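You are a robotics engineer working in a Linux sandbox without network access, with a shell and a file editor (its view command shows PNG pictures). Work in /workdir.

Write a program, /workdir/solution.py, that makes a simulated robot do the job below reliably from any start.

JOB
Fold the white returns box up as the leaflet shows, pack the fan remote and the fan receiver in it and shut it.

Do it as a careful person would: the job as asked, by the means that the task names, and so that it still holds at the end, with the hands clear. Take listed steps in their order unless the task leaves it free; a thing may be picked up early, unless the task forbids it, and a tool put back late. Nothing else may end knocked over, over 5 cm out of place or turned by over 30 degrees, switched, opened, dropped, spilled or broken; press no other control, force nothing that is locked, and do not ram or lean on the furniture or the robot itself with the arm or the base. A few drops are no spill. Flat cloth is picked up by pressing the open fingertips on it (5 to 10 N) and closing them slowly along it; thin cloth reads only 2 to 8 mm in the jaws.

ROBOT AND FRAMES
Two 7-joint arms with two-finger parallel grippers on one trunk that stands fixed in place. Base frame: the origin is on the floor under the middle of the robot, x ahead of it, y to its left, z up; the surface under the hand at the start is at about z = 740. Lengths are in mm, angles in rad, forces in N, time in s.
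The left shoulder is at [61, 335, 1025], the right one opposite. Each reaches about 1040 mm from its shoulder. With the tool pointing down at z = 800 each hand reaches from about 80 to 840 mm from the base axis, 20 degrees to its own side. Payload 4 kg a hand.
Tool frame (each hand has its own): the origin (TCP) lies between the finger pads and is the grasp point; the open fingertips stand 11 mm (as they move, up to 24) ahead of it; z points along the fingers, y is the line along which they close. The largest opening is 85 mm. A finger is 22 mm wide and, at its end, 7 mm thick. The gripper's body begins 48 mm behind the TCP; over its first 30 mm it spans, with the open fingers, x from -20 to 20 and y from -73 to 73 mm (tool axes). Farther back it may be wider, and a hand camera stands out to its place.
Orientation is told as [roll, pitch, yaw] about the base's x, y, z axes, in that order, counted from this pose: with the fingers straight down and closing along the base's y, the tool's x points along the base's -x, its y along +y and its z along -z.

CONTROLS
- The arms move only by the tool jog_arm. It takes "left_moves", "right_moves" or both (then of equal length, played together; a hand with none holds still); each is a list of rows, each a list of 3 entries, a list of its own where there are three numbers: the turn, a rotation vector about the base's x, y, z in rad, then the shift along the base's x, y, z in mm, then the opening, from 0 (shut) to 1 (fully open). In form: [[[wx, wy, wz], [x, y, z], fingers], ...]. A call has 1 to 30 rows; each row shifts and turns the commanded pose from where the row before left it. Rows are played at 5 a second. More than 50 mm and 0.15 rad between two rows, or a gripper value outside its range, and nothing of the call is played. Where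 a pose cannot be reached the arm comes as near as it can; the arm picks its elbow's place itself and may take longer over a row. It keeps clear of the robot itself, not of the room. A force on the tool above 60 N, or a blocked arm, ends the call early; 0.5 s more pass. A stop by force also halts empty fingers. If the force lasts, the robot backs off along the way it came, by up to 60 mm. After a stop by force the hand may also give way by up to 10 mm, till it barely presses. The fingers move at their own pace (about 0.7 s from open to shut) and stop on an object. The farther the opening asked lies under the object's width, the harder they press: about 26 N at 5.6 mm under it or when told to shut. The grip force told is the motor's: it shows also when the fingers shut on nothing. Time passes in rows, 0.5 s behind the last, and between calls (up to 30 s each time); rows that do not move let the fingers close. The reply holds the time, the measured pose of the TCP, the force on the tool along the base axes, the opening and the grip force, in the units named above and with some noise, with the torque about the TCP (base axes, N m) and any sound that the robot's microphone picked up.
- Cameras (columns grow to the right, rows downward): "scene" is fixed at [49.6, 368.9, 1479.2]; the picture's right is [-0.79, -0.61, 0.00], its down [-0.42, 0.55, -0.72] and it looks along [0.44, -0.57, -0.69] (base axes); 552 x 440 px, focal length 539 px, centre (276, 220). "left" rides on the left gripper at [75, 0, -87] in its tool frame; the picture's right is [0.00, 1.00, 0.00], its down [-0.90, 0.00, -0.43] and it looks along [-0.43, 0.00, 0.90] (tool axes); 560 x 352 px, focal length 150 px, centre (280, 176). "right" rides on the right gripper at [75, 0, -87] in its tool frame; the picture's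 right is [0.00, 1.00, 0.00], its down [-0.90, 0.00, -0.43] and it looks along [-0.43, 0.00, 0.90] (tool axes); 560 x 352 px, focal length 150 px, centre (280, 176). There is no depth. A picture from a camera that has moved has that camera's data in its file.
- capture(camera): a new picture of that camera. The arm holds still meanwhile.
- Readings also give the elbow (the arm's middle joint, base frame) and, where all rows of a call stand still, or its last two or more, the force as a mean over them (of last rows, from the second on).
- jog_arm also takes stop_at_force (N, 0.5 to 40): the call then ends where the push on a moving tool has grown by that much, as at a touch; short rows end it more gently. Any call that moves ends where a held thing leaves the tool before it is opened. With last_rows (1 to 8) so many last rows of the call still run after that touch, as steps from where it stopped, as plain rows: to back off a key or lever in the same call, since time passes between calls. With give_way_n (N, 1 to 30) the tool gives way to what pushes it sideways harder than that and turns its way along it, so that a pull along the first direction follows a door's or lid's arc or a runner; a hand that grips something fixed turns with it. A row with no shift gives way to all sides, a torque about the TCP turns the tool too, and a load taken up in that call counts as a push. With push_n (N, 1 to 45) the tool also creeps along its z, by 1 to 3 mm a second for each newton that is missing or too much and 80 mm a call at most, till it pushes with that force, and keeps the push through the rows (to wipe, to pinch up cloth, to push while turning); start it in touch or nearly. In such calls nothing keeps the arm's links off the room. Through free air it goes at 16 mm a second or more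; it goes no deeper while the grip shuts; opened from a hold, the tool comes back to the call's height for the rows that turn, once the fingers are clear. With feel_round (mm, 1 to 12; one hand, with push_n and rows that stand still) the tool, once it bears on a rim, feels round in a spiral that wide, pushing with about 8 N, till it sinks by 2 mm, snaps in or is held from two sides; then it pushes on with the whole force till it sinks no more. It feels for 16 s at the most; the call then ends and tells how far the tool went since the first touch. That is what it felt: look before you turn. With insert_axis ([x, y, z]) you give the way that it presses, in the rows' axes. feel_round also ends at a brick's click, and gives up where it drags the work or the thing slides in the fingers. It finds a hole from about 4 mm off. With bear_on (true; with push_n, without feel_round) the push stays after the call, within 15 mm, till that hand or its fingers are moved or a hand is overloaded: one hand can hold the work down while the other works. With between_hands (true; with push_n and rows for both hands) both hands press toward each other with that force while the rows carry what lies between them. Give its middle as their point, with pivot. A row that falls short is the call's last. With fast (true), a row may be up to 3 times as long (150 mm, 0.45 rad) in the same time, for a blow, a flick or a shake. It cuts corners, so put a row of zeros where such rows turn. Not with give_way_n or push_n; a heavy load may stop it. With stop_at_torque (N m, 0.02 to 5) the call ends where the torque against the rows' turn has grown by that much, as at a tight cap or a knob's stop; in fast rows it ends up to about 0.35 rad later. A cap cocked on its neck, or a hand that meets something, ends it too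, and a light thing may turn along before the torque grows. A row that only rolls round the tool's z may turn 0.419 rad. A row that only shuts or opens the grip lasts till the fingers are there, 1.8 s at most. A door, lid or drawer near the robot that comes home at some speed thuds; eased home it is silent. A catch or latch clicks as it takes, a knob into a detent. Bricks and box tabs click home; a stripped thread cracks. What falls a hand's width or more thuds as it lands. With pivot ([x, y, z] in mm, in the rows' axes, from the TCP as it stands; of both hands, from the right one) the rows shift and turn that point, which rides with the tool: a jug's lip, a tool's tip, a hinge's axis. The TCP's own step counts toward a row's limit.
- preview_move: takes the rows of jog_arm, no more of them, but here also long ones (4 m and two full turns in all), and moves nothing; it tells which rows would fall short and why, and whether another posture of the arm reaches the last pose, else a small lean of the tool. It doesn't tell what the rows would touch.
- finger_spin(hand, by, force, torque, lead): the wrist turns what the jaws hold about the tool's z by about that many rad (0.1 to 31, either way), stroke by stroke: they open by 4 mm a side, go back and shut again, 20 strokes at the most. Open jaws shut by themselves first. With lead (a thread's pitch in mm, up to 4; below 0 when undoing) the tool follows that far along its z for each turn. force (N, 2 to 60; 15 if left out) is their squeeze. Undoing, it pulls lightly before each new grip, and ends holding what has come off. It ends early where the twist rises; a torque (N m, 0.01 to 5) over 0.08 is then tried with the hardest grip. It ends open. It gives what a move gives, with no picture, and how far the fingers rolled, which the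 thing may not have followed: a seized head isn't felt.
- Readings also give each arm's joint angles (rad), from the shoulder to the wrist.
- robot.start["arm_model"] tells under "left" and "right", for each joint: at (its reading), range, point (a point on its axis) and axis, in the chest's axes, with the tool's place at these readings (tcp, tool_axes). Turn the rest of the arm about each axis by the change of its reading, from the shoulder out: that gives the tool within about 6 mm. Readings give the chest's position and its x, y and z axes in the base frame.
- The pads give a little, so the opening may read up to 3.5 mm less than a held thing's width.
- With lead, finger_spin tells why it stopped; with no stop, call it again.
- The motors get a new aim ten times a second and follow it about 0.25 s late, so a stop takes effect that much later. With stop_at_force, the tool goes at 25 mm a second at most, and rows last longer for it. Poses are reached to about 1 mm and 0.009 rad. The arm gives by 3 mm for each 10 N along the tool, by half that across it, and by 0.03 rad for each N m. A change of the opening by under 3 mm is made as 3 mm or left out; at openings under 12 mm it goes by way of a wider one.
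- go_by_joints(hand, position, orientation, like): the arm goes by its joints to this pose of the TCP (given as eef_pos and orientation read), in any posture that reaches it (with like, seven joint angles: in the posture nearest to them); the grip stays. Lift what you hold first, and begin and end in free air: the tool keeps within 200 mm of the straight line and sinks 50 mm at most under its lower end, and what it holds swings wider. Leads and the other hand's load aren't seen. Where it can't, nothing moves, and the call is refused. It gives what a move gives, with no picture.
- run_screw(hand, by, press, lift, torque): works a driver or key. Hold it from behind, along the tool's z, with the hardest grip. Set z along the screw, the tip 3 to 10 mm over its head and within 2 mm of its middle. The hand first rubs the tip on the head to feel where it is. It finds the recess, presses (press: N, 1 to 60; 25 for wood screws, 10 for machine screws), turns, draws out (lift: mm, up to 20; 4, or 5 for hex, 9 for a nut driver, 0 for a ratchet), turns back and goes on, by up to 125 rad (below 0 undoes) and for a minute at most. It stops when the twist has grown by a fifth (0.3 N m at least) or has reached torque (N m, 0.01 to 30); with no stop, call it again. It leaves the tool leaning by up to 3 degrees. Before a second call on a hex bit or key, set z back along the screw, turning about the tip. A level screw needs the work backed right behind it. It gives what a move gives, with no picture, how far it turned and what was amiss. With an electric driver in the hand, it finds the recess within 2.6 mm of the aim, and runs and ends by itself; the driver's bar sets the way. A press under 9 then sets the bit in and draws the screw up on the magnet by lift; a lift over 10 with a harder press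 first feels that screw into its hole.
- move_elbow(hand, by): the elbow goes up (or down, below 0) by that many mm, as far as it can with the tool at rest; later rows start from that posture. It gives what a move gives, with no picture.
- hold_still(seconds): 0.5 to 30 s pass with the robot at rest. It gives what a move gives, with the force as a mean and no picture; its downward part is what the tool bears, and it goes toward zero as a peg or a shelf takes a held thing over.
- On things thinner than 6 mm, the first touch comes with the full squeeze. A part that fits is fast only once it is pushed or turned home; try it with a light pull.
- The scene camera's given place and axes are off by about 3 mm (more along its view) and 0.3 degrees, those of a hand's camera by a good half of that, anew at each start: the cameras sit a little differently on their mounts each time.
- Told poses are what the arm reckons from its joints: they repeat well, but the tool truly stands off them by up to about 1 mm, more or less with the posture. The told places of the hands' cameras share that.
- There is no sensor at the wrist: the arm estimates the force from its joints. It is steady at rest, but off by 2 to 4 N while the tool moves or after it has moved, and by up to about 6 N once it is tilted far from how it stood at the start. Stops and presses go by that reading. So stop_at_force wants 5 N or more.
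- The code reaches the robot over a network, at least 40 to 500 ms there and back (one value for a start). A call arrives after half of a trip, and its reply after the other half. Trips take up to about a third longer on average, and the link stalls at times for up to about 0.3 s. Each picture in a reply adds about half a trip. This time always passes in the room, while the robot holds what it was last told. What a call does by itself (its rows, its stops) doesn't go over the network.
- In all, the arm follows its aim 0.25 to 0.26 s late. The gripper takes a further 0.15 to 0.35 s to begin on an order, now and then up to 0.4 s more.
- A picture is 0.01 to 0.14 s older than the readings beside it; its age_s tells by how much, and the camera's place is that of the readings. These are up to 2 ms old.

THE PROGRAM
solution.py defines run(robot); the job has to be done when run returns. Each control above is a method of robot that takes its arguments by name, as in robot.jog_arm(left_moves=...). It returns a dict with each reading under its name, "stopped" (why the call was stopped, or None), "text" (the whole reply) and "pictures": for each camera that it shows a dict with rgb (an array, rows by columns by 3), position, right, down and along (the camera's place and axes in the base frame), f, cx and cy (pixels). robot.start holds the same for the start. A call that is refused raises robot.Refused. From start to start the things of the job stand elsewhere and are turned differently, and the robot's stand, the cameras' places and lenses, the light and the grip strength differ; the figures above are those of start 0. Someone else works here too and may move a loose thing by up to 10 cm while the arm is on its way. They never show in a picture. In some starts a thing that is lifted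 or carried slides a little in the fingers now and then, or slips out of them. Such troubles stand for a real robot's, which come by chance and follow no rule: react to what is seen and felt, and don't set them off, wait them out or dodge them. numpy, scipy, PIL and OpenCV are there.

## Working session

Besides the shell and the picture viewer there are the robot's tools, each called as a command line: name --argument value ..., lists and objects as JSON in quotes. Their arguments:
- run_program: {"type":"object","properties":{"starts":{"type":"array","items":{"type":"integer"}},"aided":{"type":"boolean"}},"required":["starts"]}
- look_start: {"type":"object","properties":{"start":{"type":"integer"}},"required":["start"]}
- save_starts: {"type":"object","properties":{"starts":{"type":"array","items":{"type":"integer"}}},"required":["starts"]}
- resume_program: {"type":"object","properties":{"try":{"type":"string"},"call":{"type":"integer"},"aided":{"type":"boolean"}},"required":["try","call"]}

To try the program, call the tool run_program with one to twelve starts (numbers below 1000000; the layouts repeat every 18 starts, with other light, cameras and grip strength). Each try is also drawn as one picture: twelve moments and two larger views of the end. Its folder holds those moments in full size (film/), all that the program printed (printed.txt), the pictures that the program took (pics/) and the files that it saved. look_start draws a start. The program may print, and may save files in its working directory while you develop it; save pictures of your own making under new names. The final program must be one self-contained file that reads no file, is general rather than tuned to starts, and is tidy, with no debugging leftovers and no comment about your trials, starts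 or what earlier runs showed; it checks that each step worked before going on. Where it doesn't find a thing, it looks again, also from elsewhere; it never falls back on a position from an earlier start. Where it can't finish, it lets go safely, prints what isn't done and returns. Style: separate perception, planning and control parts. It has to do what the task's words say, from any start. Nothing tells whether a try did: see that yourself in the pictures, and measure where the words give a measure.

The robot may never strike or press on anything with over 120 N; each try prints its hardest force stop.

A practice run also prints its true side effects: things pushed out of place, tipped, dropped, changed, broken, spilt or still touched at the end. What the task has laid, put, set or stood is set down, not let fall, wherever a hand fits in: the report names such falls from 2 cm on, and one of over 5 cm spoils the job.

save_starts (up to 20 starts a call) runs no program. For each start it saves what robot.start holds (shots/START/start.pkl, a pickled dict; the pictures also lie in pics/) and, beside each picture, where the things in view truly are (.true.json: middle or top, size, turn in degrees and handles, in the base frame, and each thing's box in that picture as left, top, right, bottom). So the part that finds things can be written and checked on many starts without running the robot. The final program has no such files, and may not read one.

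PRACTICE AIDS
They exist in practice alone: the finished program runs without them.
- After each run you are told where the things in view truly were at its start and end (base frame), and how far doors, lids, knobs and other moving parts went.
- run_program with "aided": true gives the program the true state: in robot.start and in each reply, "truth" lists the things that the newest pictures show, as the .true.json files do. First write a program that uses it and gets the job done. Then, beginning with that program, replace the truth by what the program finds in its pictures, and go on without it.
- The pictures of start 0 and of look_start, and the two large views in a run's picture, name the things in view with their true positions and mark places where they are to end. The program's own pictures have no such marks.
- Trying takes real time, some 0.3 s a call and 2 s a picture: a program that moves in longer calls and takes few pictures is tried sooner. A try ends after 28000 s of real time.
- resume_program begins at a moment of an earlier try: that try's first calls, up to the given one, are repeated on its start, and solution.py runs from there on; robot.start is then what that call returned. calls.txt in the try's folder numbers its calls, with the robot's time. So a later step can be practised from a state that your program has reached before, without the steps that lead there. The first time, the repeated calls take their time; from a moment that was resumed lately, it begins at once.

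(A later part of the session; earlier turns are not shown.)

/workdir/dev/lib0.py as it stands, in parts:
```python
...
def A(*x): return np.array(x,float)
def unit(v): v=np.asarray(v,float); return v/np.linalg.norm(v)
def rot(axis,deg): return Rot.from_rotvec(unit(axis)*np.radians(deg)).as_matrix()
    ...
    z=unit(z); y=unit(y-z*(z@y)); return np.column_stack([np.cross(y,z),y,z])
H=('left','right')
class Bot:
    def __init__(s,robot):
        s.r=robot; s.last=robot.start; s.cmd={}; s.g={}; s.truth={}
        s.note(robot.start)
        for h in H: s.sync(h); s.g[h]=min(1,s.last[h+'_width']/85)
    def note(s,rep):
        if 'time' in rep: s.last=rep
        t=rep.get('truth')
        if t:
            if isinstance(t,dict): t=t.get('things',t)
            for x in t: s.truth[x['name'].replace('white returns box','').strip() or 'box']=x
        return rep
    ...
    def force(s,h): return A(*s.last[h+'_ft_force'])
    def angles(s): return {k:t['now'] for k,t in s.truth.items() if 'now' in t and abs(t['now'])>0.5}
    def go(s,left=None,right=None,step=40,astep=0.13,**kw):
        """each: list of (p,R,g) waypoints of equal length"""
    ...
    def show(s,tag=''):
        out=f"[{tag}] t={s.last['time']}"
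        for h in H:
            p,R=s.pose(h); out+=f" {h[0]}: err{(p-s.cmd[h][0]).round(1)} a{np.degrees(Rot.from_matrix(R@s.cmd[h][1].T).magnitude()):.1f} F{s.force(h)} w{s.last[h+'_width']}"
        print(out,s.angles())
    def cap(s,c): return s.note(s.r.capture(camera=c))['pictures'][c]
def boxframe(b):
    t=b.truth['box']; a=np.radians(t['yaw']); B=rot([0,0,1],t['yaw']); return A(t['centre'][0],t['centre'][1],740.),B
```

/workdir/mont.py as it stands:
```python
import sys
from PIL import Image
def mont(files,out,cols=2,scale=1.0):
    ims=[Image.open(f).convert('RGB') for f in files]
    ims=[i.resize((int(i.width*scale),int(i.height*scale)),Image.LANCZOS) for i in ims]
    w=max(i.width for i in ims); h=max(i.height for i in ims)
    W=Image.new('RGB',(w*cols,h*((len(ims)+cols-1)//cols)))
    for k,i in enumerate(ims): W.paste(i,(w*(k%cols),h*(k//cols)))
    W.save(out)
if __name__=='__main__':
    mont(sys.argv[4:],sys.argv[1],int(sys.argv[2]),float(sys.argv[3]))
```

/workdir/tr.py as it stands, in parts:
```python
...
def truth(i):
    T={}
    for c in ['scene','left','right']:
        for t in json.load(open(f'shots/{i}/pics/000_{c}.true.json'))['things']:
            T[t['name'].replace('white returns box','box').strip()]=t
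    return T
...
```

View /workdir/v/m.png

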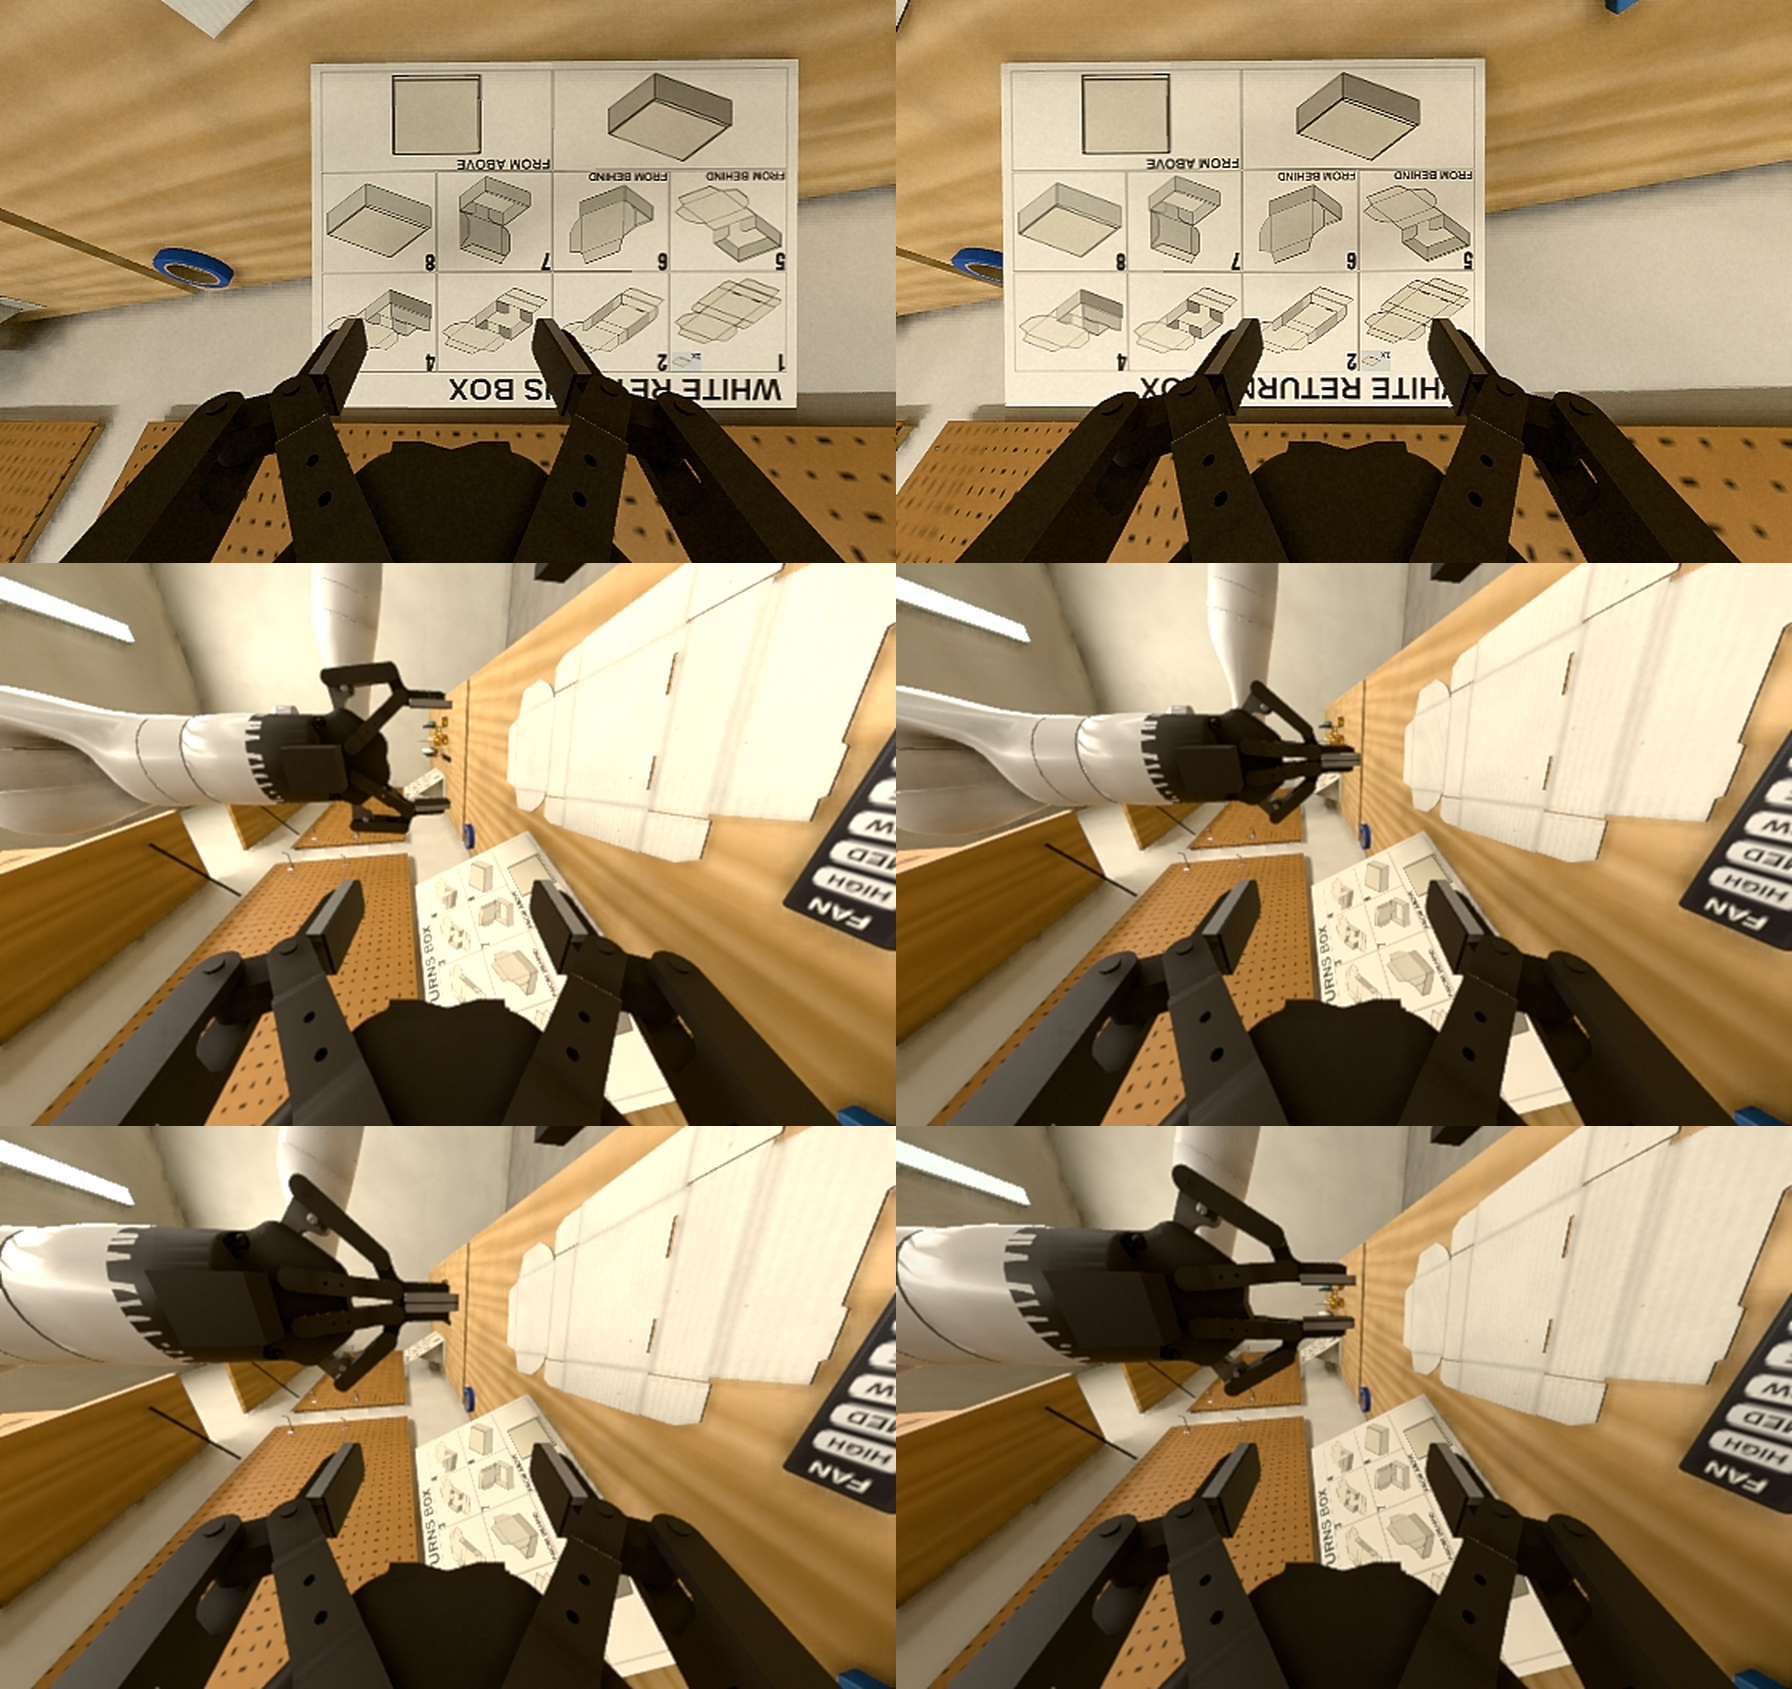

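```bash
cd /workdir; cat >> dev/lib0.py <<'E'
def tipz(g): return 11+np.sqrt(57.5**2-(g*85/2-5.7)**2)-44
class Box:
    def __init__(s,o,B): s.o=o; s.B=B
    def P(s,u,v,z): return s.o+s.B@A(u,v,z)
    def T(s,tip,z=(0,0,-1),cam=(1,0,0),g=0.,off=(0,0,0)):
        """tool pose: point off (tool axes, from the middle of the fingertips) at tip; z along fingers, cam = tool x"""
        z=unit(z); x=A(*cam); x=unit(x-z*(z@x)); R=s.B@np.column_stack([x,np.cross(z,x),z])
        return (s.P(*tip)-R@(A(*off)+A(0,0,tipz(g))),R,g)
E
cat > dev/e2.py <<'E'
def run(robot):
    b=Bot(robot); X=Box(*boxframe(b))
    zl=(0,np.sin(np.radians(25)),-np.cos(np.radians(25)))
    hold=lambda z: X.T((-30,-20,z),zl,(0,-1,0),off=(11,0,0))
    F=lambda u,z,v=20: X.T((u,v,z),off=(-11,0,0))
    b.go(left=hold(120),right=F(150,120)); b.show('above')
    b.go(left=hold(12),right=F(146,10)); b.show('near')
    for z in (5,3,1,-1,-3):
        b.go(left=hold(z)); b.show(f'hold{z}')
    for z in (2,1,0,-1):
        b.go(right=F(146,z)); b.show(f'down{z}')
    b.go(right=F(146,0.5))
    for u in (141,140,139,138):
        b.go(right=F(u,0.5)); b.show(f'in{u}')
    for a in (5,10,20,30,45):
        r=np.radians(a); b.go(right=F(86.5+51.5*np.cos(r),0.5+51.5*np.sin(r)),step=3); b.cap('scene'); b.show(f'arc{a}')
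    for u in (110,100,88):
        b.go(right=F(u,37),step=5); b.cap('scene'); b.show(f'push{u}')
    for u in (88,75,62,50):
        b.go(right=F(u,30 if u>55 else 25),step=8); b.cap('scene'); b.show(f'push{u}')
        b.go(right=F(150,30),step=15); b.cap('scene'); b.show('released')
        b.note(robot.hold_still(seconds=5)); b.cap('scene'); b.show('later')
E
cat dev/lib0.py dev/e2.py > solution.py
```

```text
(no output)
```

run_program --starts '[13]' --aided true

```text
start 13: the program ran to its end; ended at 71 s after 56 calls; force stops 0; side effects: returns box is still touched; picture: runs/005_start13/film.png
truly, at the start (base frame, mm): white returns box middle [430.0, -179.0, 741.0], turned -171.0 degrees; fan remote middle [478.0, 55.0, 748.0], turned -88.0 degrees; white returns box inside top [431.0, -181.0, 743.0], turned -171.0 degrees; fan receiver middle [676.0, 151.0, 749.0], turned -62.0 degrees; white returns box left back ear middle [558.0, -262.0, 741.0], turned to 0.0 degrees (shut 90.0, open 0.0); white returns box left lid wing middle [564.0, -365.0, 741.0], turned to 0.0 degrees (shut 90.0, open 0.0); white returns box back wall middle [447.0, -281.0, 741.0], turned to -0.0 degrees (shut 90.0, open 0.0); white returns box lid middle [462.0, -378.0, 741.0], turned to 0.0 degrees (shut 90.0, open 0.0); white returns box left side middle [542.0, -161.0, 741.0], turned to -0.0 degrees (shut 90.0, open 0.0); box leaflet middle [775.0, -159.0, 873.0], turned -105.0 degrees; white returns box lid flap middle [477.0, -470.0, 741.0], turned to 0.0 degrees (shut 90.0, open 0.0); white returns box right lid wing middle [362.0, -397.0, 741.0], turned to 0.0 degrees (shut 90.0, open 0.0); white returns box right back ear middle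 [335.0, -298.0, 741.0], turned to 0.0 degrees (shut 90.0, open 0.0); white returns box left front ear middle [526.0, -60.0, 741.0], turned to -0.0 degrees (shut 90.0, open 0.0); white returns box inner wall middle [405.0, -19.0, 741.0], turned to -0.0 degrees (shut 90.0, open 0.0); white returns box right side middle [319.0, -197.0, 741.0], turned to -0.0 degrees (shut 90.0, open 0.0)
truly, at the end (base frame, mm): white returns box middle [431.0, -180.0, 741.0], turned -171.0 degrees; fan remote middle [478.0, 55.0, 748.0], turned -88.0 degrees; white returns box inside top [431.0, -181.0, 743.0], turned -171.0 degrees; fan receiver middle [676.0, 151.0, 749.0], turned -62.0 degrees; white returns box right side middle [319.0, -198.0, 742.0], turned to 1.0 degrees (shut 90.0, open 0.0); white returns box left side middle [543.0, -162.0, 741.0], turned to 0.0 degrees (shut 90.0, open 0.0); white returns box front wall middle [414.0, -78.0, 741.0], turned to 0.0 degrees (shut 90.0, open 0.0); white returns box right back ear middle [336.0, -299.0, 742.0], turned to -0.0 degrees (shut 90.0, open 0.0); white returns box left front ear middle [526.0, -61.0, 742.0], turned to 0.0 degrees (shut 90.0, open 0.0); white returns box wall top middle [410.0, -48.0, 741.0], turned to -0.0 degrees (shut 90.0, open 0.0); white returns box back wall middle [447.0, -282.0, 741.0], turned to 0.0 degrees (shut 90.0, open 0.0); white returns box right front ear middle [303.0, -96.0, 742.0], turned to -0.0 degrees (shut 90.0, open 0.0); white returns box inner wall middle [405.0, -19.0, 741.0], turned to 0.0 degrees (shut 90.0, open 0.0); white returns box left back ear middle [559.0, -263.0, 741.0], turned to 0.0 degrees (shut 90.0, open 0.0); white returns box right lid wing middle [362.0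, -398.0, 742.0], turned to 0.0 degrees (shut 90.0, open 0.0); white returns box lid middle [463.0, -378.0, 741.0], turned to -0.0 degrees (shut 90.0, open 0.0)
truly, parts that move: white returns box left back ear turns from 90 (shut) to 0 (open) degrees: 0 at the start, 0 to 0 on the way, 0 at the end; white returns box left lid wing turns from 90 (shut) to 0 (open) degrees: 0 at the start, 0 to 0 on the way, 0 at the end; white returns box back wall turns from 90 (shut) to 0 (open) degrees: -0 at the start, -0 to -0 on the way, 0 at the end; white returns box lid turns from 90 (shut) to 0 (open) degrees: 0 at the start, 0 to 0 on the way, -0 at the end; white returns box left side turns from 90 (shut) to 0 (open) degrees: -0 at the start, -0 to -0 on the way, 0 at the end; white returns box lid flap turns from 90 (shut) to 0 (open) degrees: 0 at the start, 0 to 0 on the way, 0 at the end; white returns box right lid wing turns from 90 (shut) to 0 (open) degrees: 0 at the start, 0 to 0 on the way, 0 at the end; white returns box right back ear turns from 90 (shut) to 0 (open) degrees: 0 at the start, 0 to 0 on the way, -0 at the end
-1.8] w0.0 {'right side': 1.0}
[arc20] t=21.2 l: err[ 0.4 -0.7  5.1] a0.3 F[-0.9  4.3 10.9] w0.0 r: err[-0.  -0.1  0.5] a0.2 F[-1.1  0.4 -1.4] w0.0 {'right side': 1.0}
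[arc30] t=22.7 l: err[ 0.4 -0.7  5.1] a0.3 F[-0.8  4.2 10.8] w0.0 r: err[-0.8 -0.   0.4] a0.2 F[-1.   0.2 -0.9] w0.0 {'right side': 1.0}
[arc45] t=24.5 l: err[ 0.4 -0.7  5.1] a0.3 F[-0.9  4.1 10.9] w0.0 r: err[-0.5 -0.2 -0. ] a0.2 F[-1.8 -0.1 -1.3] w0.0 {'right side': 1.0}
[push110] t=25.9 l: err[ 0.4 -0.7  5.1] a0.3 F[-0.8  4.  10.8] w0.0 r: err[-0.4  0.5  0.4] a0.2 F[-1.7  0.  -0.7] w0.0 {'right side': 1.0}
[push100] t=27.3 l: err[ 0.4 -0.7  5.1] a0.3 F[-0.8  4.1 10.9] w0.0 r: err[-0.3  0.2 -0.2] a0.2 F[-0.9  1.7 -0.6] w0.0 {'right side': 1.0}
[push88] t=28.7 l: err[ 0.4 -0.8  5.1] a0.3 F[-0.9  4.  10.8] w0.0 r: err[-0.4  0.5  0.1] a0.2 F[-1.2  1.7 -1. ] w0.0 {'right side': 1.0}
[push88] t=29.7 l: err[ 0.4 -0.8  5.1] a0.3 F[-0.9  4.1 11. ] w0.0 r: err[-0.4  0.5 -0.1] a0.1 F[ 0.2  1.7 -0.8] w0.0 {'right side': 1.0}
[released] t=31.6 l: err[ 0.4 -0.8  5.1] a0.3 F[-0.8  3.9 11. ] w0.0 r: err[ 0.1 -0.3  0.7] a0.3 F[1.2 0.9 0. ] w0.0 {'right side': 1.0}
[later] t=37.4 l: err[ 0.4 -0.8  5.1] a0.3 F[-0.7  3.9 10.7] w0.0 r: err[-0.  -0.2  0.5] a0.1 F[1.3 0.2 0.1] w0.0 {'right side': 1.0}
[push75] t=40.2 l: err[ 0.4 -0.8  5.1] a0.3 F[-0.9  4.  11. ] w0.0 r: err[ 0.1  0.2 -0.4] a0.1 F[-1.3  0.2 -0.3] w0.0 {'right side': 1.0}
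[released] t=42.0 l: err[ 0.4 -0.9  5.1] a0.3 F[-0.6  3.9 11.1] w0.0 r: err[0.5 0.7 0.4] a0.3 F[1.7 0.  0.6] w0.0 {'right side': 1.0}
[later] t=47.8 l: err[ 0.5 -0.9  5.1] a0.3 F[-0.7  3.6 10.6] w0.0 r: err[0.5 0.8 0.1] a0.1 F[ 1.4 -0.2  0.8] w0.0 {'right side': 1.0}
[push62] t=51.1 l: err[ 0.5 -0.9  5.1] a0.3 F[-0.8  3.8 10.9] w0.0 r: err[-0.3  0.4 -0. ] a0.2 F[-1.   0.1 -0.3] w0.0 {'right side': 1.0}
[released] t=53.1 l: err[ 0.5 -0.9  5.1] a0.3 F[-0.8  4.  11.1] w0.0 r: err[-1.2  0.5  0.4] a0.2 F[0.8 0.2 0.1] w0.0 {'right side': 1.0}
[later] t=58.9 l: err[ 0.5 -1.   5.1] a0.3 F[-0.7  3.6 10.7] w0.0 r: err[-1.   0.6  0.2] a0.1 F[ 0.9  0.5 -0.1] w0.0 {'right side': 1.0}
[push50] t=62.3 l: err[ 0.5 -1.   5.1] a0.3 F[-0.6  3.4 10.4] w0.0 r: err[-0.4 -0.2 -0.5] a0.1 F[-1.2 -0.6 -0.6] w0.0 {'right side': 1.0}
[released] t=64.6 l: err[ 0.5 -1.   5.1] a0.3 F[-0.7  3.6 10.8] w0.0 r: err[-0.8  0.9  0.2] a0.3 F[ 2.1 -2.7 -0.9] w0.0 {'right side': 1.0}
[later] t=70.4 l: err[ 0.5 -1.   5.1] a0.3 F[-0.6  3.4 10.7] w0.0 r: err[-0.6  0.9 -0.1] a0.1 F[ 2.2 -2.7 -0.6] w0.0 {'right side': 1.0}
```

```bash
cd /workdir; head -19 runs/005_start13/printed.txt; python3 mont.py v/m.png 2 1.4 $(ls runs/005_start13/pics/*_scene.png | sed -n '2p;4p')
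```

```text
[above] t=3.8 l: err[ 1.1  0.8 -0.3] a0.3 F[-0.8  0.4  0.6] w0.0 r: err[-0.1 -0.1  0.4] a0.2 F[ 1.4 -0.1  0.2] w0.0 {}
[near] t=6.0 l: err[ 0.  -0.2 -0.6] a0.3 F[0.  3.  0.4] w0.0 r: err[-0.3  0.2  0.5] a0.1 F[ 0.7 -0.7  0.9] w0.0 {}
[hold5] t=6.8 l: err[ 0.1 -0.6  0. ] a0.3 F[1.1 1.6 1.8] w0.0 r: err[-0.2  0.2  0.5] a0.1 F[ 0.6 -0.6  1. ] w0.0 {}
[hold3] t=7.7 l: err[ 0.1 -0.5  0.1] a0.3 F[0.5 1.3 2.2] w0.0 r: err[-0.3  0.2  0.5] a0.1 F[ 0.7 -0.6  1. ] w0.0 {}
[hold1] t=8.5 l: err[ 0.2 -0.5  1.3] a0.3 F[0.2 2.5 5.6] w0.0 r: err[-0.3  0.2  0.5] a0.1 F[ 0.6 -0.7  0.8] w0.0 {}
[hold-1] t=9.3 l: err[ 0.2 -0.5  3.2] a0.3 F[-0.6  3.6  7.9] w0.0 r: err[-0.3  0.2  0.5] a0.1 F[ 0.4 -0.7  0.9] w0.0 {}
[hold-3] t=10.1 l: err[ 0.2 -0.5  5.1] a0.3 F[-1.3  4.6 11.1] w0.0 r: err[-0.4  0.3  0.6] a0.1 F[ 0.8 -0.8  0.9] w0.0 {}
[down2] t=11.0 l: err[ 0.2 -0.5  5.1] a0.3 F[-1.2  4.6 10.9] w0.0 r: err[-0.6  0.2  0.4] a0.1 F[0.2 1.7 2.3] w0.0 {}
[down1] t=11.8 l: err[ 0.2 -0.5  5.1] a0.3 F[-1.1  4.5 10.8] w0.0 r: err[0.1 0.1 0.2] a0.1 F[1.4 1.2 1.9] w0.0 {}
[down0] t=12.6 l: err[ 0.2 -0.5  5.1] a0.3 F[-1.2  4.5 10.9] w0.0 r: err[-0.6  0.2  0.2] a0.1 F[1.5 1.1 1.2] w0.0 {}
[down-1] t=13.5 l: err[ 0.2 -0.5  5.1] a0.3 F[-1.1  4.6 11. ] w0.0 r: err[-0.5  0.2  0.7] a0.1 F[1.8 0.5 2.7] w0.0 {}
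[in141] t=15.2 l: err[ 0.2 -0.6  5.1] a0.3 F[-1.1  4.5 10.9] w0.0 r: err[-0.9 -0.1  0.1] a0.2 F[-0.7  1.6 -0.9] w0.0 {}
[in140] t=16.0 l: err[ 0.2 -0.6  5.1] a0.3 F[-1.3  4.5 10.9] w0.0 r: err[-0.4 -0.2  0.4] a0.1 F[ 0.1  0.9 -1.7] w0.0 {}
[in139] t=16.8 l: err[ 0.2 -0.6  5.1] a0.3 F[-1.2  4.4 10.9] w0.0 r: err[-0.4 -0.1  0.6] a0.1 F[-0.2  0.8 -1.5] w0.0 {}
[in138] t=17.6 l: err[ 0.3 -0.6  5.1] a0.3 F[-1.1  4.4 11. ] w0.0 r: err[-0.9  0.4  0.4] a0.1 F[-1.2  1.  -1.5] w0.0 {}
[arc5] t=18.6 l: err[ 0.3 -0.7  5.1] a0.3 F[-1.1  4.2 11. ] w0.0 r: err[-0.5  0.1  0.2] a0.2 F[ 0.2  0.  -1.2] w0.0 {'right side': 1.0}
[arc10] t=19.8 l: err[ 0.4 -0.7  5.1] a0.3 F[-0.8  4.2 10.7] w0.0 r: err[-0.3  0.   0.4] a0.2 F[-0.6 -1.3 -1.8] w0.0 {'right side': 1.0}
[arc20] t=21.2 l: err[ 0.4 -0.7  5.1] a0.3 F[-0.9  4.3 10.9] w0.0 r: err[-0.  -0.1  0.5] a0.2 F[-1.1  0.4 -1.4] w0.0 {'right side': 1.0}
[arc30] t=22.7 l: err[ 0.4 -0.7  5.1] a0.3 F[-0.8  4.2 10.8] w0.0 r: err[-0.8 -0.   0.4] a0.2 F[-1.   0.2 -0.9] w0.0 {'right side': 1.0}
```

View /workdir/v/m.png

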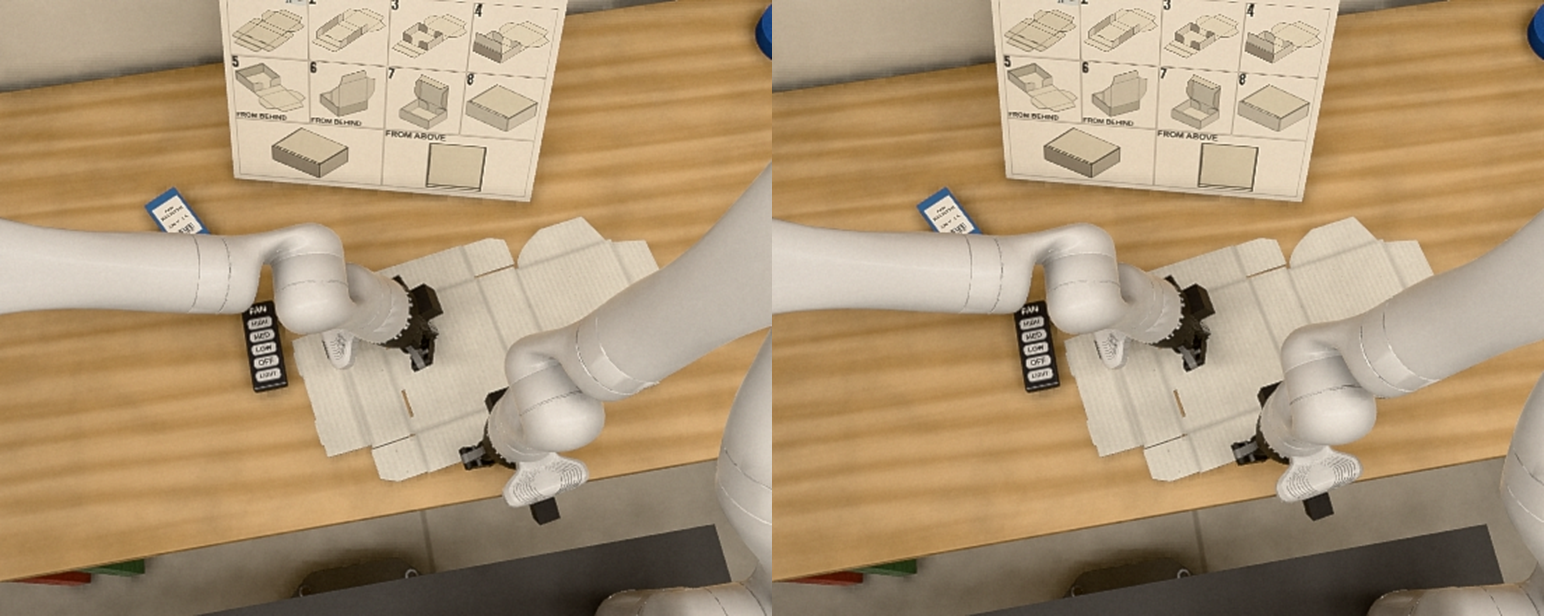

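```bash
cd /workdir; cat > dev/e2.py <<'E'
def run(robot):
    b=Bot(robot); X=Box(*boxframe(b))
    zl=(0,np.sin(np.radians(15)),-np.cos(np.radians(15)))
    hold=lambda z: X.T((-30,-20,z),zl,(0,-1,0),off=(11,0,0))
    F=lambda u,z,v=20,t=0: X.T((u,v,z),(-np.sin(np.radians(t)),0,-np.cos(np.radians(t))),off=(-11,0,0))
    b.go(left=hold(120),right=F(150,120))
    b.go(left=hold(12),right=F(146,10))
    b.go(left=hold(-8),step=5); b.show('hold')
    for pre,t in ((4,0),(7,0),(7,-10)):
        b.go(right=[F(146,10,t=t),F(146,0,t=t)],step=5); b.show('down')
        b.go(right=F(140-pre,0,t=t),step=2); b.cap('scene'); b.show(f'in{pre} {b.truth["box"]["centre"]}')
        for a in (4,10,20):
            r=np.radians(a); b.go(right=F(86.5+(53.3-pre)*np.cos(r),53*np.sin(r),t=t),step=2); b.cap('scene'); b.show(f'arc{a}')
        if b.angles().get('right side',0)>8: break
        b.go(right=F(146,20))
    else: return
    b.go(right=[F(86.5+(53.3-pre)*np.cos(r),53*np.sin(r),t=t) for r in np.radians([25,30,35,40,45])],step=3);  b.cap('scene'); b.show(f'arc')
    for u in (100,88,75,62,50):
        b.go(right=F(u,30 if u>55 else 25),step=8); b.cap('scene'); b.show(f'push{u}')
        b.go(right=F(150,30),step=15); b.cap('scene'); b.show('released')
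    b.note(robot.hold_still(seconds=15)); b.cap('scene'); b.show('later')
E
python3 - <<'E'
s=open('dev/lib0.py').read()
s=s.replace('''out+=f" {h[0]}: err{(p-s.cmd[h][0]).round(1)} a{np.degrees(Rot.from_matrix(R@s.cmd[h][1].T).magnitude()):.1f} F{s.force(h)} w{s.last[h+'_width']}"''','''a=np.degrees(Rot.from_matrix(R@s.cmd[h][1].T).magnitude()); out+=f" {h[0]}:e{fmt(s.B.T@(p-s.cmd[h][0]))}"+(f" a{a:.1f}" if a>1 else "")+f" F{fmt(s.B.T@s.force(h))}"+(f" w{s.last[h+'_width']}" if s.last[h+'_width']>0.5 else "")''')
s=s.replace('out=f"[{tag}] t={s.last[\'time\']}"','out=f"[{tag}] #{s.n}"').replace("s.truth={}","s.truth={}; s.B=np.eye(3); s.n=-1").replace("        if 'time' in rep: s.last=rep\n","        s.n+=1\n        if 'time' in rep: s.last=rep\n")
s=s.replace("H=('left'","def fmt(v): return '('+' '.join(f'{x:.1f}' for x in v)+')'\nH=('left'").replace("B=rot([0,0,1],t['yaw']);","B=rot([0,0,1],t['yaw']); b.B=B;")
open('dev/lib0.py','w').write(s)
E
cat dev/lib0.py dev/e2.py > solution.py
```

```text
(no output)
```

run_program --starts '[13]' --aided true

```text
start 13: the program ran to its end; ended at 34 s after 33 calls; force stops 0; side effects: returns box is still touched; picture: runs/006_start13/film.png
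truly, at the start (base frame, mm): white returns box middle [430.0, -179.0, 741.0], turned -171.0 degrees; fan remote middle [478.0, 55.0, 748.0], turned -88.0 degrees; white returns box inside top [431.0, -181.0, 743.0], turned -171.0 degrees; fan receiver middle [676.0, 151.0, 749.0], turned -62.0 degrees; white returns box left back ear middle [558.0, -262.0, 741.0], turned to 0.0 degrees (shut 90.0, open 0.0); white returns box left lid wing middle [564.0, -365.0, 741.0], turned to 0.0 degrees (shut 90.0, open 0.0); white returns box back wall middle [447.0, -281.0, 741.0], turned to -0.0 degrees (shut 90.0, open 0.0); white returns box lid middle [462.0, -378.0, 741.0], turned to 0.0 degrees (shut 90.0, open 0.0); white returns box left side middle [542.0, -161.0, 741.0], turned to -0.0 degrees (shut 90.0, open 0.0); box leaflet middle [775.0, -159.0, 873.0], turned -105.0 degrees; white returns box lid flap middle [477.0, -470.0, 741.0], turned to 0.0 degrees (shut 90.0, open 0.0); white returns box right lid wing middle [362.0, -397.0, 741.0], turned to 0.0 degrees (shut 90.0, open 0.0); white returns box right back ear middle [335.0, -298.0, 741.0], turned to 0.0 degrees (shut 90.0, open 0.0); white returns box left front ear middle [526.0, -60.0, 741.0], turned to -0.0 degrees (shut 90.0, open 0.0); white returns box inner wall middle [405.0, -19.0, 741.0], turned to -0.0 degrees (shut 90.0, open 0.0); white returns box right side middle [319.0, -197.0, 741.0], turned to -0.0 degrees (shut 90.0, open 0.0)
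truly, at the end (base frame, mm): white returns box middle [434.0, -180.0, 741.0], turned -170.0 degrees; fan remote middle [478.0, 55.0, 748.0], turned -88.0 degrees; white returns box inside top [434.0, -182.0, 743.0], turned -170.0 degrees; fan receiver middle [676.0, 151.0, 749.0], turned -62.0 degrees; white returns box right side middle [322.0, -199.0, 742.0], turned to 0.4 degrees (shut 90.0, open 0.0); white returns box left side middle [545.0, -161.0, 742.0], turned to 0.0 degrees (shut 90.0, open 0.0); white returns box front wall middle [416.0, -79.0, 742.0], turned to 0.0 degrees (shut 90.0, open 0.0); white returns box right back ear middle [339.0, -300.0, 742.0], turned to 0.0 degrees (shut 90.0, open 0.0); white returns box wall top middle [411.0, -49.0, 742.0], turned to -0.0 degrees (shut 90.0, open 0.0); white returns box left front ear middle [528.0, -60.0, 742.0], turned to 0.0 degrees (shut 90.0, open 0.0); white returns box back wall middle [451.0, -282.0, 741.0], turned to 0.0 degrees (shut 90.0, open 0.0); white returns box right front ear middle [305.0, -98.0, 742.0], turned to 0.0 degrees (shut 90.0, open 0.0); white returns box left back ear middle [562.0, -263.0, 742.0], turned to 0.0 degrees (shut 90.0, open 0.0); white returns box inner wall middle [406.0, -20.0, 742.0], turned to -0.0 degrees (shut 90.0, open 0.0); white returns box right lid wing middle [367.0, -399.0, 742.0], turned to 0.0 degrees (shut 90.0, open 0.0); white returns box lid middle [467.0, -379.0, 741.0], turned to -0.0 degrees (shut 90.0, open 0.0)
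truly, parts that move: white returns box left back ear turns from 90 (shut) to 0 (open) degrees: 0 at the start, 0 to 0 on the way, 0 at the end; white returns box left lid wing turns from 90 (shut) to 0 (open) degrees: 0 at the start, 0 to 0 on the way, 0 at the end; white returns box back wall turns from 90 (shut) to 0 (open) degrees: -0 at the start, -0 to -0 on the way, 0 at the end; white returns box lid turns from 90 (shut) to 0 (open) degrees: 0 at the start, 0 to 0 on the way, -0 at the end; white returns box left side turns from 90 (shut) to 0 (open) degrees: -0 at the start, -0 to -0 on the way, 0 at the end; white returns box lid flap turns from 90 (shut) to 0 (open) degrees: 0 at the start, 0 to 0 on the way, 0 at the end; white returns box right lid wing turns from 90 (shut) to 0 (open) degrees: 0 at the start, 0 to 0 on the way, 0 at the end; white returns box right back ear turns from 90 (shut) to 0 (open) degrees: 0 at the start, 0 to 0 on the way, 0 at the end
[hold] #3 l:e(0.9 0.8 10.1) F(2.1 -6.1 16.1) r:e(0.7 -0.3 1.0) F(1.6 -0.1 1.6) {}
[down] #4 l:e(0.9 0.9 10.1) F(2.0 -6.2 16.2) r:e(1.1 -0.1 0.4) F(0.6 1.3 1.4) {}
[in4 [431.0, -180.0, 741.0]] #6 l:e(0.8 0.9 10.1) F(2.0 -6.1 16.4) r:e(2.9 -0.4 0.5) F(4.7 2.5 2.5) {}
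[arc4] #8 l:e(0.8 0.9 10.1) F(2.0 -6.2 16.6) r:e(3.0 -0.4 -0.4) F(4.3 2.7 -1.2) {'right side': 3.0}
[arc10] #10 l:e(0.8 1.0 10.1) F(1.6 -5.9 16.7) r:e(0.4 -0.6 -0.1) F(1.4 2.2 -0.4) {'right side': 1.1}
[arc20] #12 l:e(0.7 1.1 10.1) F(1.5 -5.7 16.6) r:e(0.6 -0.3 0.6) F(-0.2 1.5 0.0) {'right side': 1.1}
[down] #14 l:e(0.7 1.2 10.1) F(1.4 -5.6 16.5) r:e(-0.3 -0.1 0.5) F(0.6 0.1 -2.0) {'right side': 1.1}
[in7 [432.0, -180.0, 741.0]] #16 l:e(-0.6 1.6 9.9) F(0.4 -3.7 15.7) r:e(3.6 0.6 -0.4) F(7.5 0.7 0.8) {}
[arc4] #18 l:e(-0.9 1.7 9.9) F(0.1 -3.6 15.2) r:e(3.7 0.6 -1.4) F(6.8 2.1 -3.0) {'right side': 3.4}
[arc10] #20 l:e(-1.1 1.7 9.9) F(0.1 -2.7 15.1) r:e(-0.5 -0.7 0.3) F(-0.6 0.3 -1.3) {}
[arc20] #22 l:e(-1.1 1.7 9.9) F(0.2 -3.2 15.5) r:e(0.7 -0.1 0.1) F(-0.4 0.1 -0.4) {}
[down] #24 l:e(-1.0 1.7 9.9) F(0.3 -3.2 15.4) r:e(0.8 -0.8 -0.4) F(1.3 0.4 2.0) {}
[in7 [433.0, -180.0, 741.0]] #26 l:e(-1.0 1.8 9.9) F(-0.0 -2.8 15.2) r:e(3.6 -0.4 -0.4) F(8.4 -1.9 0.8) {}
[arc4] #28 l:e(-1.6 1.6 9.9) F(-0.3 -2.6 15.2) r:e(3.3 0.3 -0.8) F(6.7 -1.6 -2.2) {'right side': 3.5}
[arc10] #30 l:e(-1.6 1.6 9.9) F(-0.2 -2.8 15.5) r:e(-0.0 -0.9 -0.3) F(1.0 -1.1 -3.6) {}
[arc20] #32 l:e(-1.6 1.6 9.9) F(-0.3 -2.8 15.2) r:e(1.0 -0.3 0.1) F(0.5 -0.1 -3.0) {}
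```

```bash
cd /workdir; cat > dev/e2.py <<'E'
def run(robot):
    b=Bot(robot); X=Box(*boxframe(b))
    zl=(0,np.sin(np.radians(10)),-np.cos(np.radians(10)))
    hold=lambda z,u=-30: X.T((u,0,z),zl,(0,-1,0),off=(11,0,0))
    F=lambda u,z,v=0,t=0: X.T((u,v,z),(-np.sin(np.radians(t)),0,-np.cos(np.radians(t))),off=(-11,0,0))
    b.go(left=hold(120),right=F(150,120))
    b.go(left=hold(12),right=F(146,10))
    b.go(left=hold(-15),step=5); b.show('hold')
    for pre,t in ((10,0),(15,0),(20,0)):
        b.go(right=[F(146,10,t=t),F(146,-1,t=t)],step=5); b.show('down')
        b.go(right=F(140-pre,-1,t=t),left=hold(-15,-30+pre/4),step=3); b.show(f'in{pre}')
        b.go(right=[F(86.5+53.3*np.cos(r)-pre,53*np.sin(r),t=t) for r in np.radians([5,10,15])],step=3); b.cap('scene'); b.show(f'arc {b.truth["box"]["centre"]}')
        if b.angles().get('right side',0)>8: break
        b.go(right=F(146,20),left=hold(-15))
    else: return
    for a in (20,30,40,50):
        r=np.radians(a); b.go(right=F(86.5+53.3*np.cos(r)-pre*(60-a)/40,53*np.sin(r),t=t),step=3);  b.cap('scene'); b.show(f'arc{a}')
    for u in (100,88,75,62,50):
        b.go(right=F(u,30 if u>55 else 25),step=8); b.cap('scene'); b.show(f'push{u}')
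        b.go(right=F(150,30),step=15); b.cap('scene'); b.show('released')
    b.note(robot.hold_still(seconds=15)); b.cap('scene'); b.show('later')
E
cat dev/lib0.py dev/e2.py > solution.py
```

```text
(no output)
```

run_program --starts '[13]' --aided true

```text
start 13: the program ran to its end; ended at 56 s after 37 calls; force stops 0; side effects: returns box is still touched; picture: runs/007_start13/film.png
truly, at the start (base frame, mm): white returns box middle [430.0, -179.0, 741.0], turned -171.0 degrees; fan remote middle [478.0, 55.0, 748.0], turned -88.0 degrees; white returns box inside top [431.0, -181.0, 743.0], turned -171.0 degrees; fan receiver middle [676.0, 151.0, 749.0], turned -62.0 degrees; white returns box left back ear middle [558.0, -262.0, 741.0], turned to 0.0 degrees (shut 90.0, open 0.0); white returns box left lid wing middle [564.0, -365.0, 741.0], turned to 0.0 degrees (shut 90.0, open 0.0); white returns box back wall middle [447.0, -281.0, 741.0], turned to -0.0 degrees (shut 90.0, open 0.0); white returns box lid middle [462.0, -378.0, 741.0], turned to 0.0 degrees (shut 90.0, open 0.0); white returns box left side middle [542.0, -161.0, 741.0], turned to -0.0 degrees (shut 90.0, open 0.0); box leaflet middle [775.0, -159.0, 873.0], turned -105.0 degrees; white returns box lid flap middle [477.0, -470.0, 741.0], turned to 0.0 degrees (shut 90.0, open 0.0); white returns box right lid wing middle [362.0, -397.0, 741.0], turned to 0.0 degrees (shut 90.0, open 0.0); white returns box right back ear middle [335.0, -298.0, 741.0], turned to 0.0 degrees (shut 90.0, open 0.0); white returns box left front ear middle [526.0, -60.0, 741.0], turned to -0.0 degrees (shut 90.0, open 0.0); white returns box inner wall middle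 [405.0, -19.0, 741.0], turned to -0.0 degrees (shut 90.0, open 0.0); white returns box right side middle [319.0, -197.0, 741.0], turned to -0.0 degrees (shut 90.0, open 0.0)
truly, at the end (base frame, mm): white returns box middle [433.0, -181.0, 741.0], turned -171.0 degrees; fan remote middle [478.0, 55.0, 748.0], turned -88.0 degrees; white returns box inside top [433.0, -182.0, 743.0], turned -171.0 degrees; fan receiver middle [676.0, 151.0, 749.0], turned -62.0 degrees; white returns box right side middle [321.0, -198.0, 743.0], turned to 2.8 degrees (shut 90.0, open 0.0); white returns box left side middle [545.0, -163.0, 742.0], turned to 0.0 degrees (shut 90.0, open 0.0); white returns box back wall middle [449.0, -283.0, 741.0], turned to 0.0 degrees (shut 90.0, open 0.0); white returns box front wall middle [417.0, -79.0, 742.0], turned to 0.0 degrees (shut 90.0, open 0.0); white returns box right front ear middle [305.0, -97.0, 743.0], turned to 0.0 degrees (shut 90.0, open 0.0); white returns box right back ear middle [338.0, -300.0, 743.0], turned to 0.0 degrees (shut 90.0, open 0.0); white returns box left back ear middle [561.0, -264.0, 742.0], turned to 0.0 degrees (shut 90.0, open 0.0); white returns box left front ear middle [529.0, -62.0, 742.0], turned to 0.0 degrees (shut 90.0, open 0.0); white returns box wall top middle [412.0, -49.0, 742.0], turned to -0.0 degrees (shut 90.0, open 0.0); white returns box inner wall middle [408.0, -20.0, 742.0], turned to -0.0 degrees (shut 90.0, open 0.0); white returns box lid middle [465.0, -379.0, 741.0], turned to -0.0 degrees (shut 90.0, open 0.0); white returns box left lid wing middle [566.0, -367.0, 742.0], turned to 0.0 degrees (shut 90.0, open 0.0)
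truly, parts that move: white returns box left back ear turns from 90 (shut) to 0 (open) degrees: 0 at the start, 0 to 0 on the way, 0 at the end; white returns box left lid wing turns from 90 (shut) to 0 (open) degrees: 0 at the start, 0 to 0 on the way, 0 at the end; white returns box back wall turns from 90 (shut) to 0 (open) degrees: -0 at the start, -0 to -0 on the way, 0 at the end; white returns box lid turns from 90 (shut) to 0 (open) degrees: 0 at the start, 0 to 0 on the way, -0 at the end; white returns box left side turns from 90 (shut) to 0 (open) degrees: -0 at the start, -0 to -0 on the way, 0 at the end; white returns box lid flap turns from 90 (shut) to 0 (open) degrees: 0 at the start, 0 to 0 on the way, 0 at the end; white returns box right lid wing turns from 90 (shut) to 0 (open) degrees: 0 at the start, 0 to 0 on the way, 0 at the end; white returns box right back ear turns from 90 (shut) to 0 (open) degrees: 0 at the start, 0 to 0 on the way, 0 at the end
[hold] #3 l:e(-0.2 0.7 16.8) F(3.2 -9.5 25.4) r:e(0.5 -0.4 0.3) F(1.3 0.9 2.0) {}
[down] #4 l:e(-0.2 0.8 16.8) F(3.2 -9.2 25.3) r:e(0.4 0.2 0.7) F(-0.3 0.8 2.5) {}
[in10] #5 l:e(-2.9 0.9 16.8) F(0.6 -7.2 24.1) r:e(8.4 0.1 0.6) F(13.0 1.4 10.1) {}
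[arc [433.0, -180.0, 741.0]] #7 l:e(-4.4 1.7 16.7) F(-1.8 -5.4 24.6) r:e(6.7 0.7 -2.1) F(9.7 2.0 -1.0) {'right side': 12.9}
[arc20] #9 l:e(-4.5 1.8 16.7) F(-1.8 -5.3 24.5) r:e(6.7 1.1 -2.0) a1.0 F(10.2 0.9 -2.1) {'right side': 18.0}
[arc30] #11 l:e(-4.6 1.8 16.7) F(-1.7 -5.2 24.4) r:e(0.4 -0.3 0.1) F(0.8 -0.2 -1.3) {'right side': 2.8}
[arc40] #13 l:e(-4.6 1.8 16.7) F(-1.8 -5.3 24.5) r:e(0.8 0.3 0.5) F(0.2 -0.3 -3.8) {'right side': 2.8}
[arc50] #15 l:e(-4.6 1.8 16.7) F(-1.7 -5.2 24.5) r:e(0.8 -0.7 0.1) F(0.7 -0.7 -2.9) {'right side': 2.8}
[push100] #17 l:e(-4.6 1.9 16.7) F(-1.8 -5.2 24.4) r:e(0.6 -0.1 -0.2) F(0.8 -0.1 0.5) {'right side': 2.8}
[released] #19 l:e(-4.6 1.9 16.7) F(-1.7 -5.1 24.5) r:e(0.5 0.1 0.8) F(-0.9 -0.2 -0.6) {'right side': 2.8}
[push88] #21 l:e(-4.5 1.9 16.7) F(-1.6 -5.0 24.4) r:e(0.8 0.4 0.4) F(2.3 -0.1 0.6) {'right side': 2.8}
[released] #23 l:e(-4.5 1.9 16.7) F(-1.6 -5.1 24.3) r:e(-0.1 0.7 0.6) F(-0.3 0.8 0.7) {'right side': 2.8}
[push75] #25 l:e(-4.4 2.0 16.7) F(-1.7 -5.0 24.7) r:e(-0.1 0.5 0.3) F(1.8 -2.1 -0.1) {'right side': 2.8}
[released] #27 l:e(-4.4 2.0 16.7) F(-1.7 -4.6 24.4) r:e(0.3 -0.0 0.5) F(-1.2 0.2 -0.9) {'right side': 2.8}
[push62] #29 l:e(-4.4 2.1 16.7) F(-1.8 -4.5 24.1) r:e(-0.2 0.5 0.1) F(0.7 0.9 0.1) {'right side': 2.8}
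[released] #31 l:e(-4.4 2.1 16.7) F(-1.8 -4.8 24.5) r:e(0.7 0.3 0.9) F(-1.1 -0.2 -2.3) {'right side': 2.8}
[push50] #33 l:e(-4.3 2.1 16.7) F(-1.5 -4.6 24.4) r:e(0.3 0.8 -0.3) F(0.6 -0.4 -1.5) {'right side': 2.8}
[released] #35 l:e(-4.3 2.1 16.7) F(-1.8 -4.6 24.6) r:e(0.5 0.1 -0.3) F(-1.5 0.9 -0.6) {'right side': 2.8}
[later] #37 l:e(-4.1 2.2 16.8) F(-1.4 -4.4 24.4) r:e(0.5 0.0 -0.3) F(-1.0 1.4 -0.9) {'right side': 2.8}
```

```bash
cd /workdir; python3 - <<'E'
s=open('dev/lib0.py').read()
s=s.replace("        s.note(robot.start)\n","        s.note(robot.start)\n        if 'time' not in robot.start: s.note(robot.hold_still(seconds=0.5))\n")
open('dev/lib0.py','w').write(s)
E
cat > dev/e3.py <<'E'
def run(robot):
    b=Bot(robot); b.cap('scene'); X=Box(*boxframe(b))
    F=lambda u,z,v=0,t=0: X.T((u,v,z),(-np.sin(np.radians(t)),0,-np.cos(np.radians(t))),off=(-11,0,0))
    b.go(right=[F(146,30),F(146,-1)],step=8); b.show('down')
    pre=8
    b.go(right=F(140-pre,-1),step=3); b.show(f'in{pre}')
    for a,t,pre in ((10,5,8),(20,20,6),(30,30,4),(45,30,4),(60,30,4)):
        r=np.radians(a); b.go(right=F(86.5+53.3*np.cos(r)-pre,53*np.sin(r)-pre*0.3-2,t=t),step=3,astep=0.05);  b.cap('scene'); b.show(f'arc{a}')
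    for a in (60,90,110,130,150):
        arc=lambda a: F(86.5+40*np.cos(np.radians(a))+1.5*np.sin(np.radians(a)),1.5+40*np.sin(np.radians(a))-1.5*np.cos(np.radians(a)),t=10)
        b.go(right=[arc(x) for x in range(40,a+1,10)],step=8); b.cap('scene'); b.show(f'push{a}')
        b.go(right=[arc(x) for x in range(a,30,-10)]+[F(150,20,t=10)],step=15); b.cap('scene'); b.show('released')
        b.go(right=F(150,5,t=10))
    b.note(robot.hold_still(seconds=15)); b.cap('scene'); b.show('later')
E
cat dev/lib0.py dev/e3.py > solution.py
```

```text
(no output)
```

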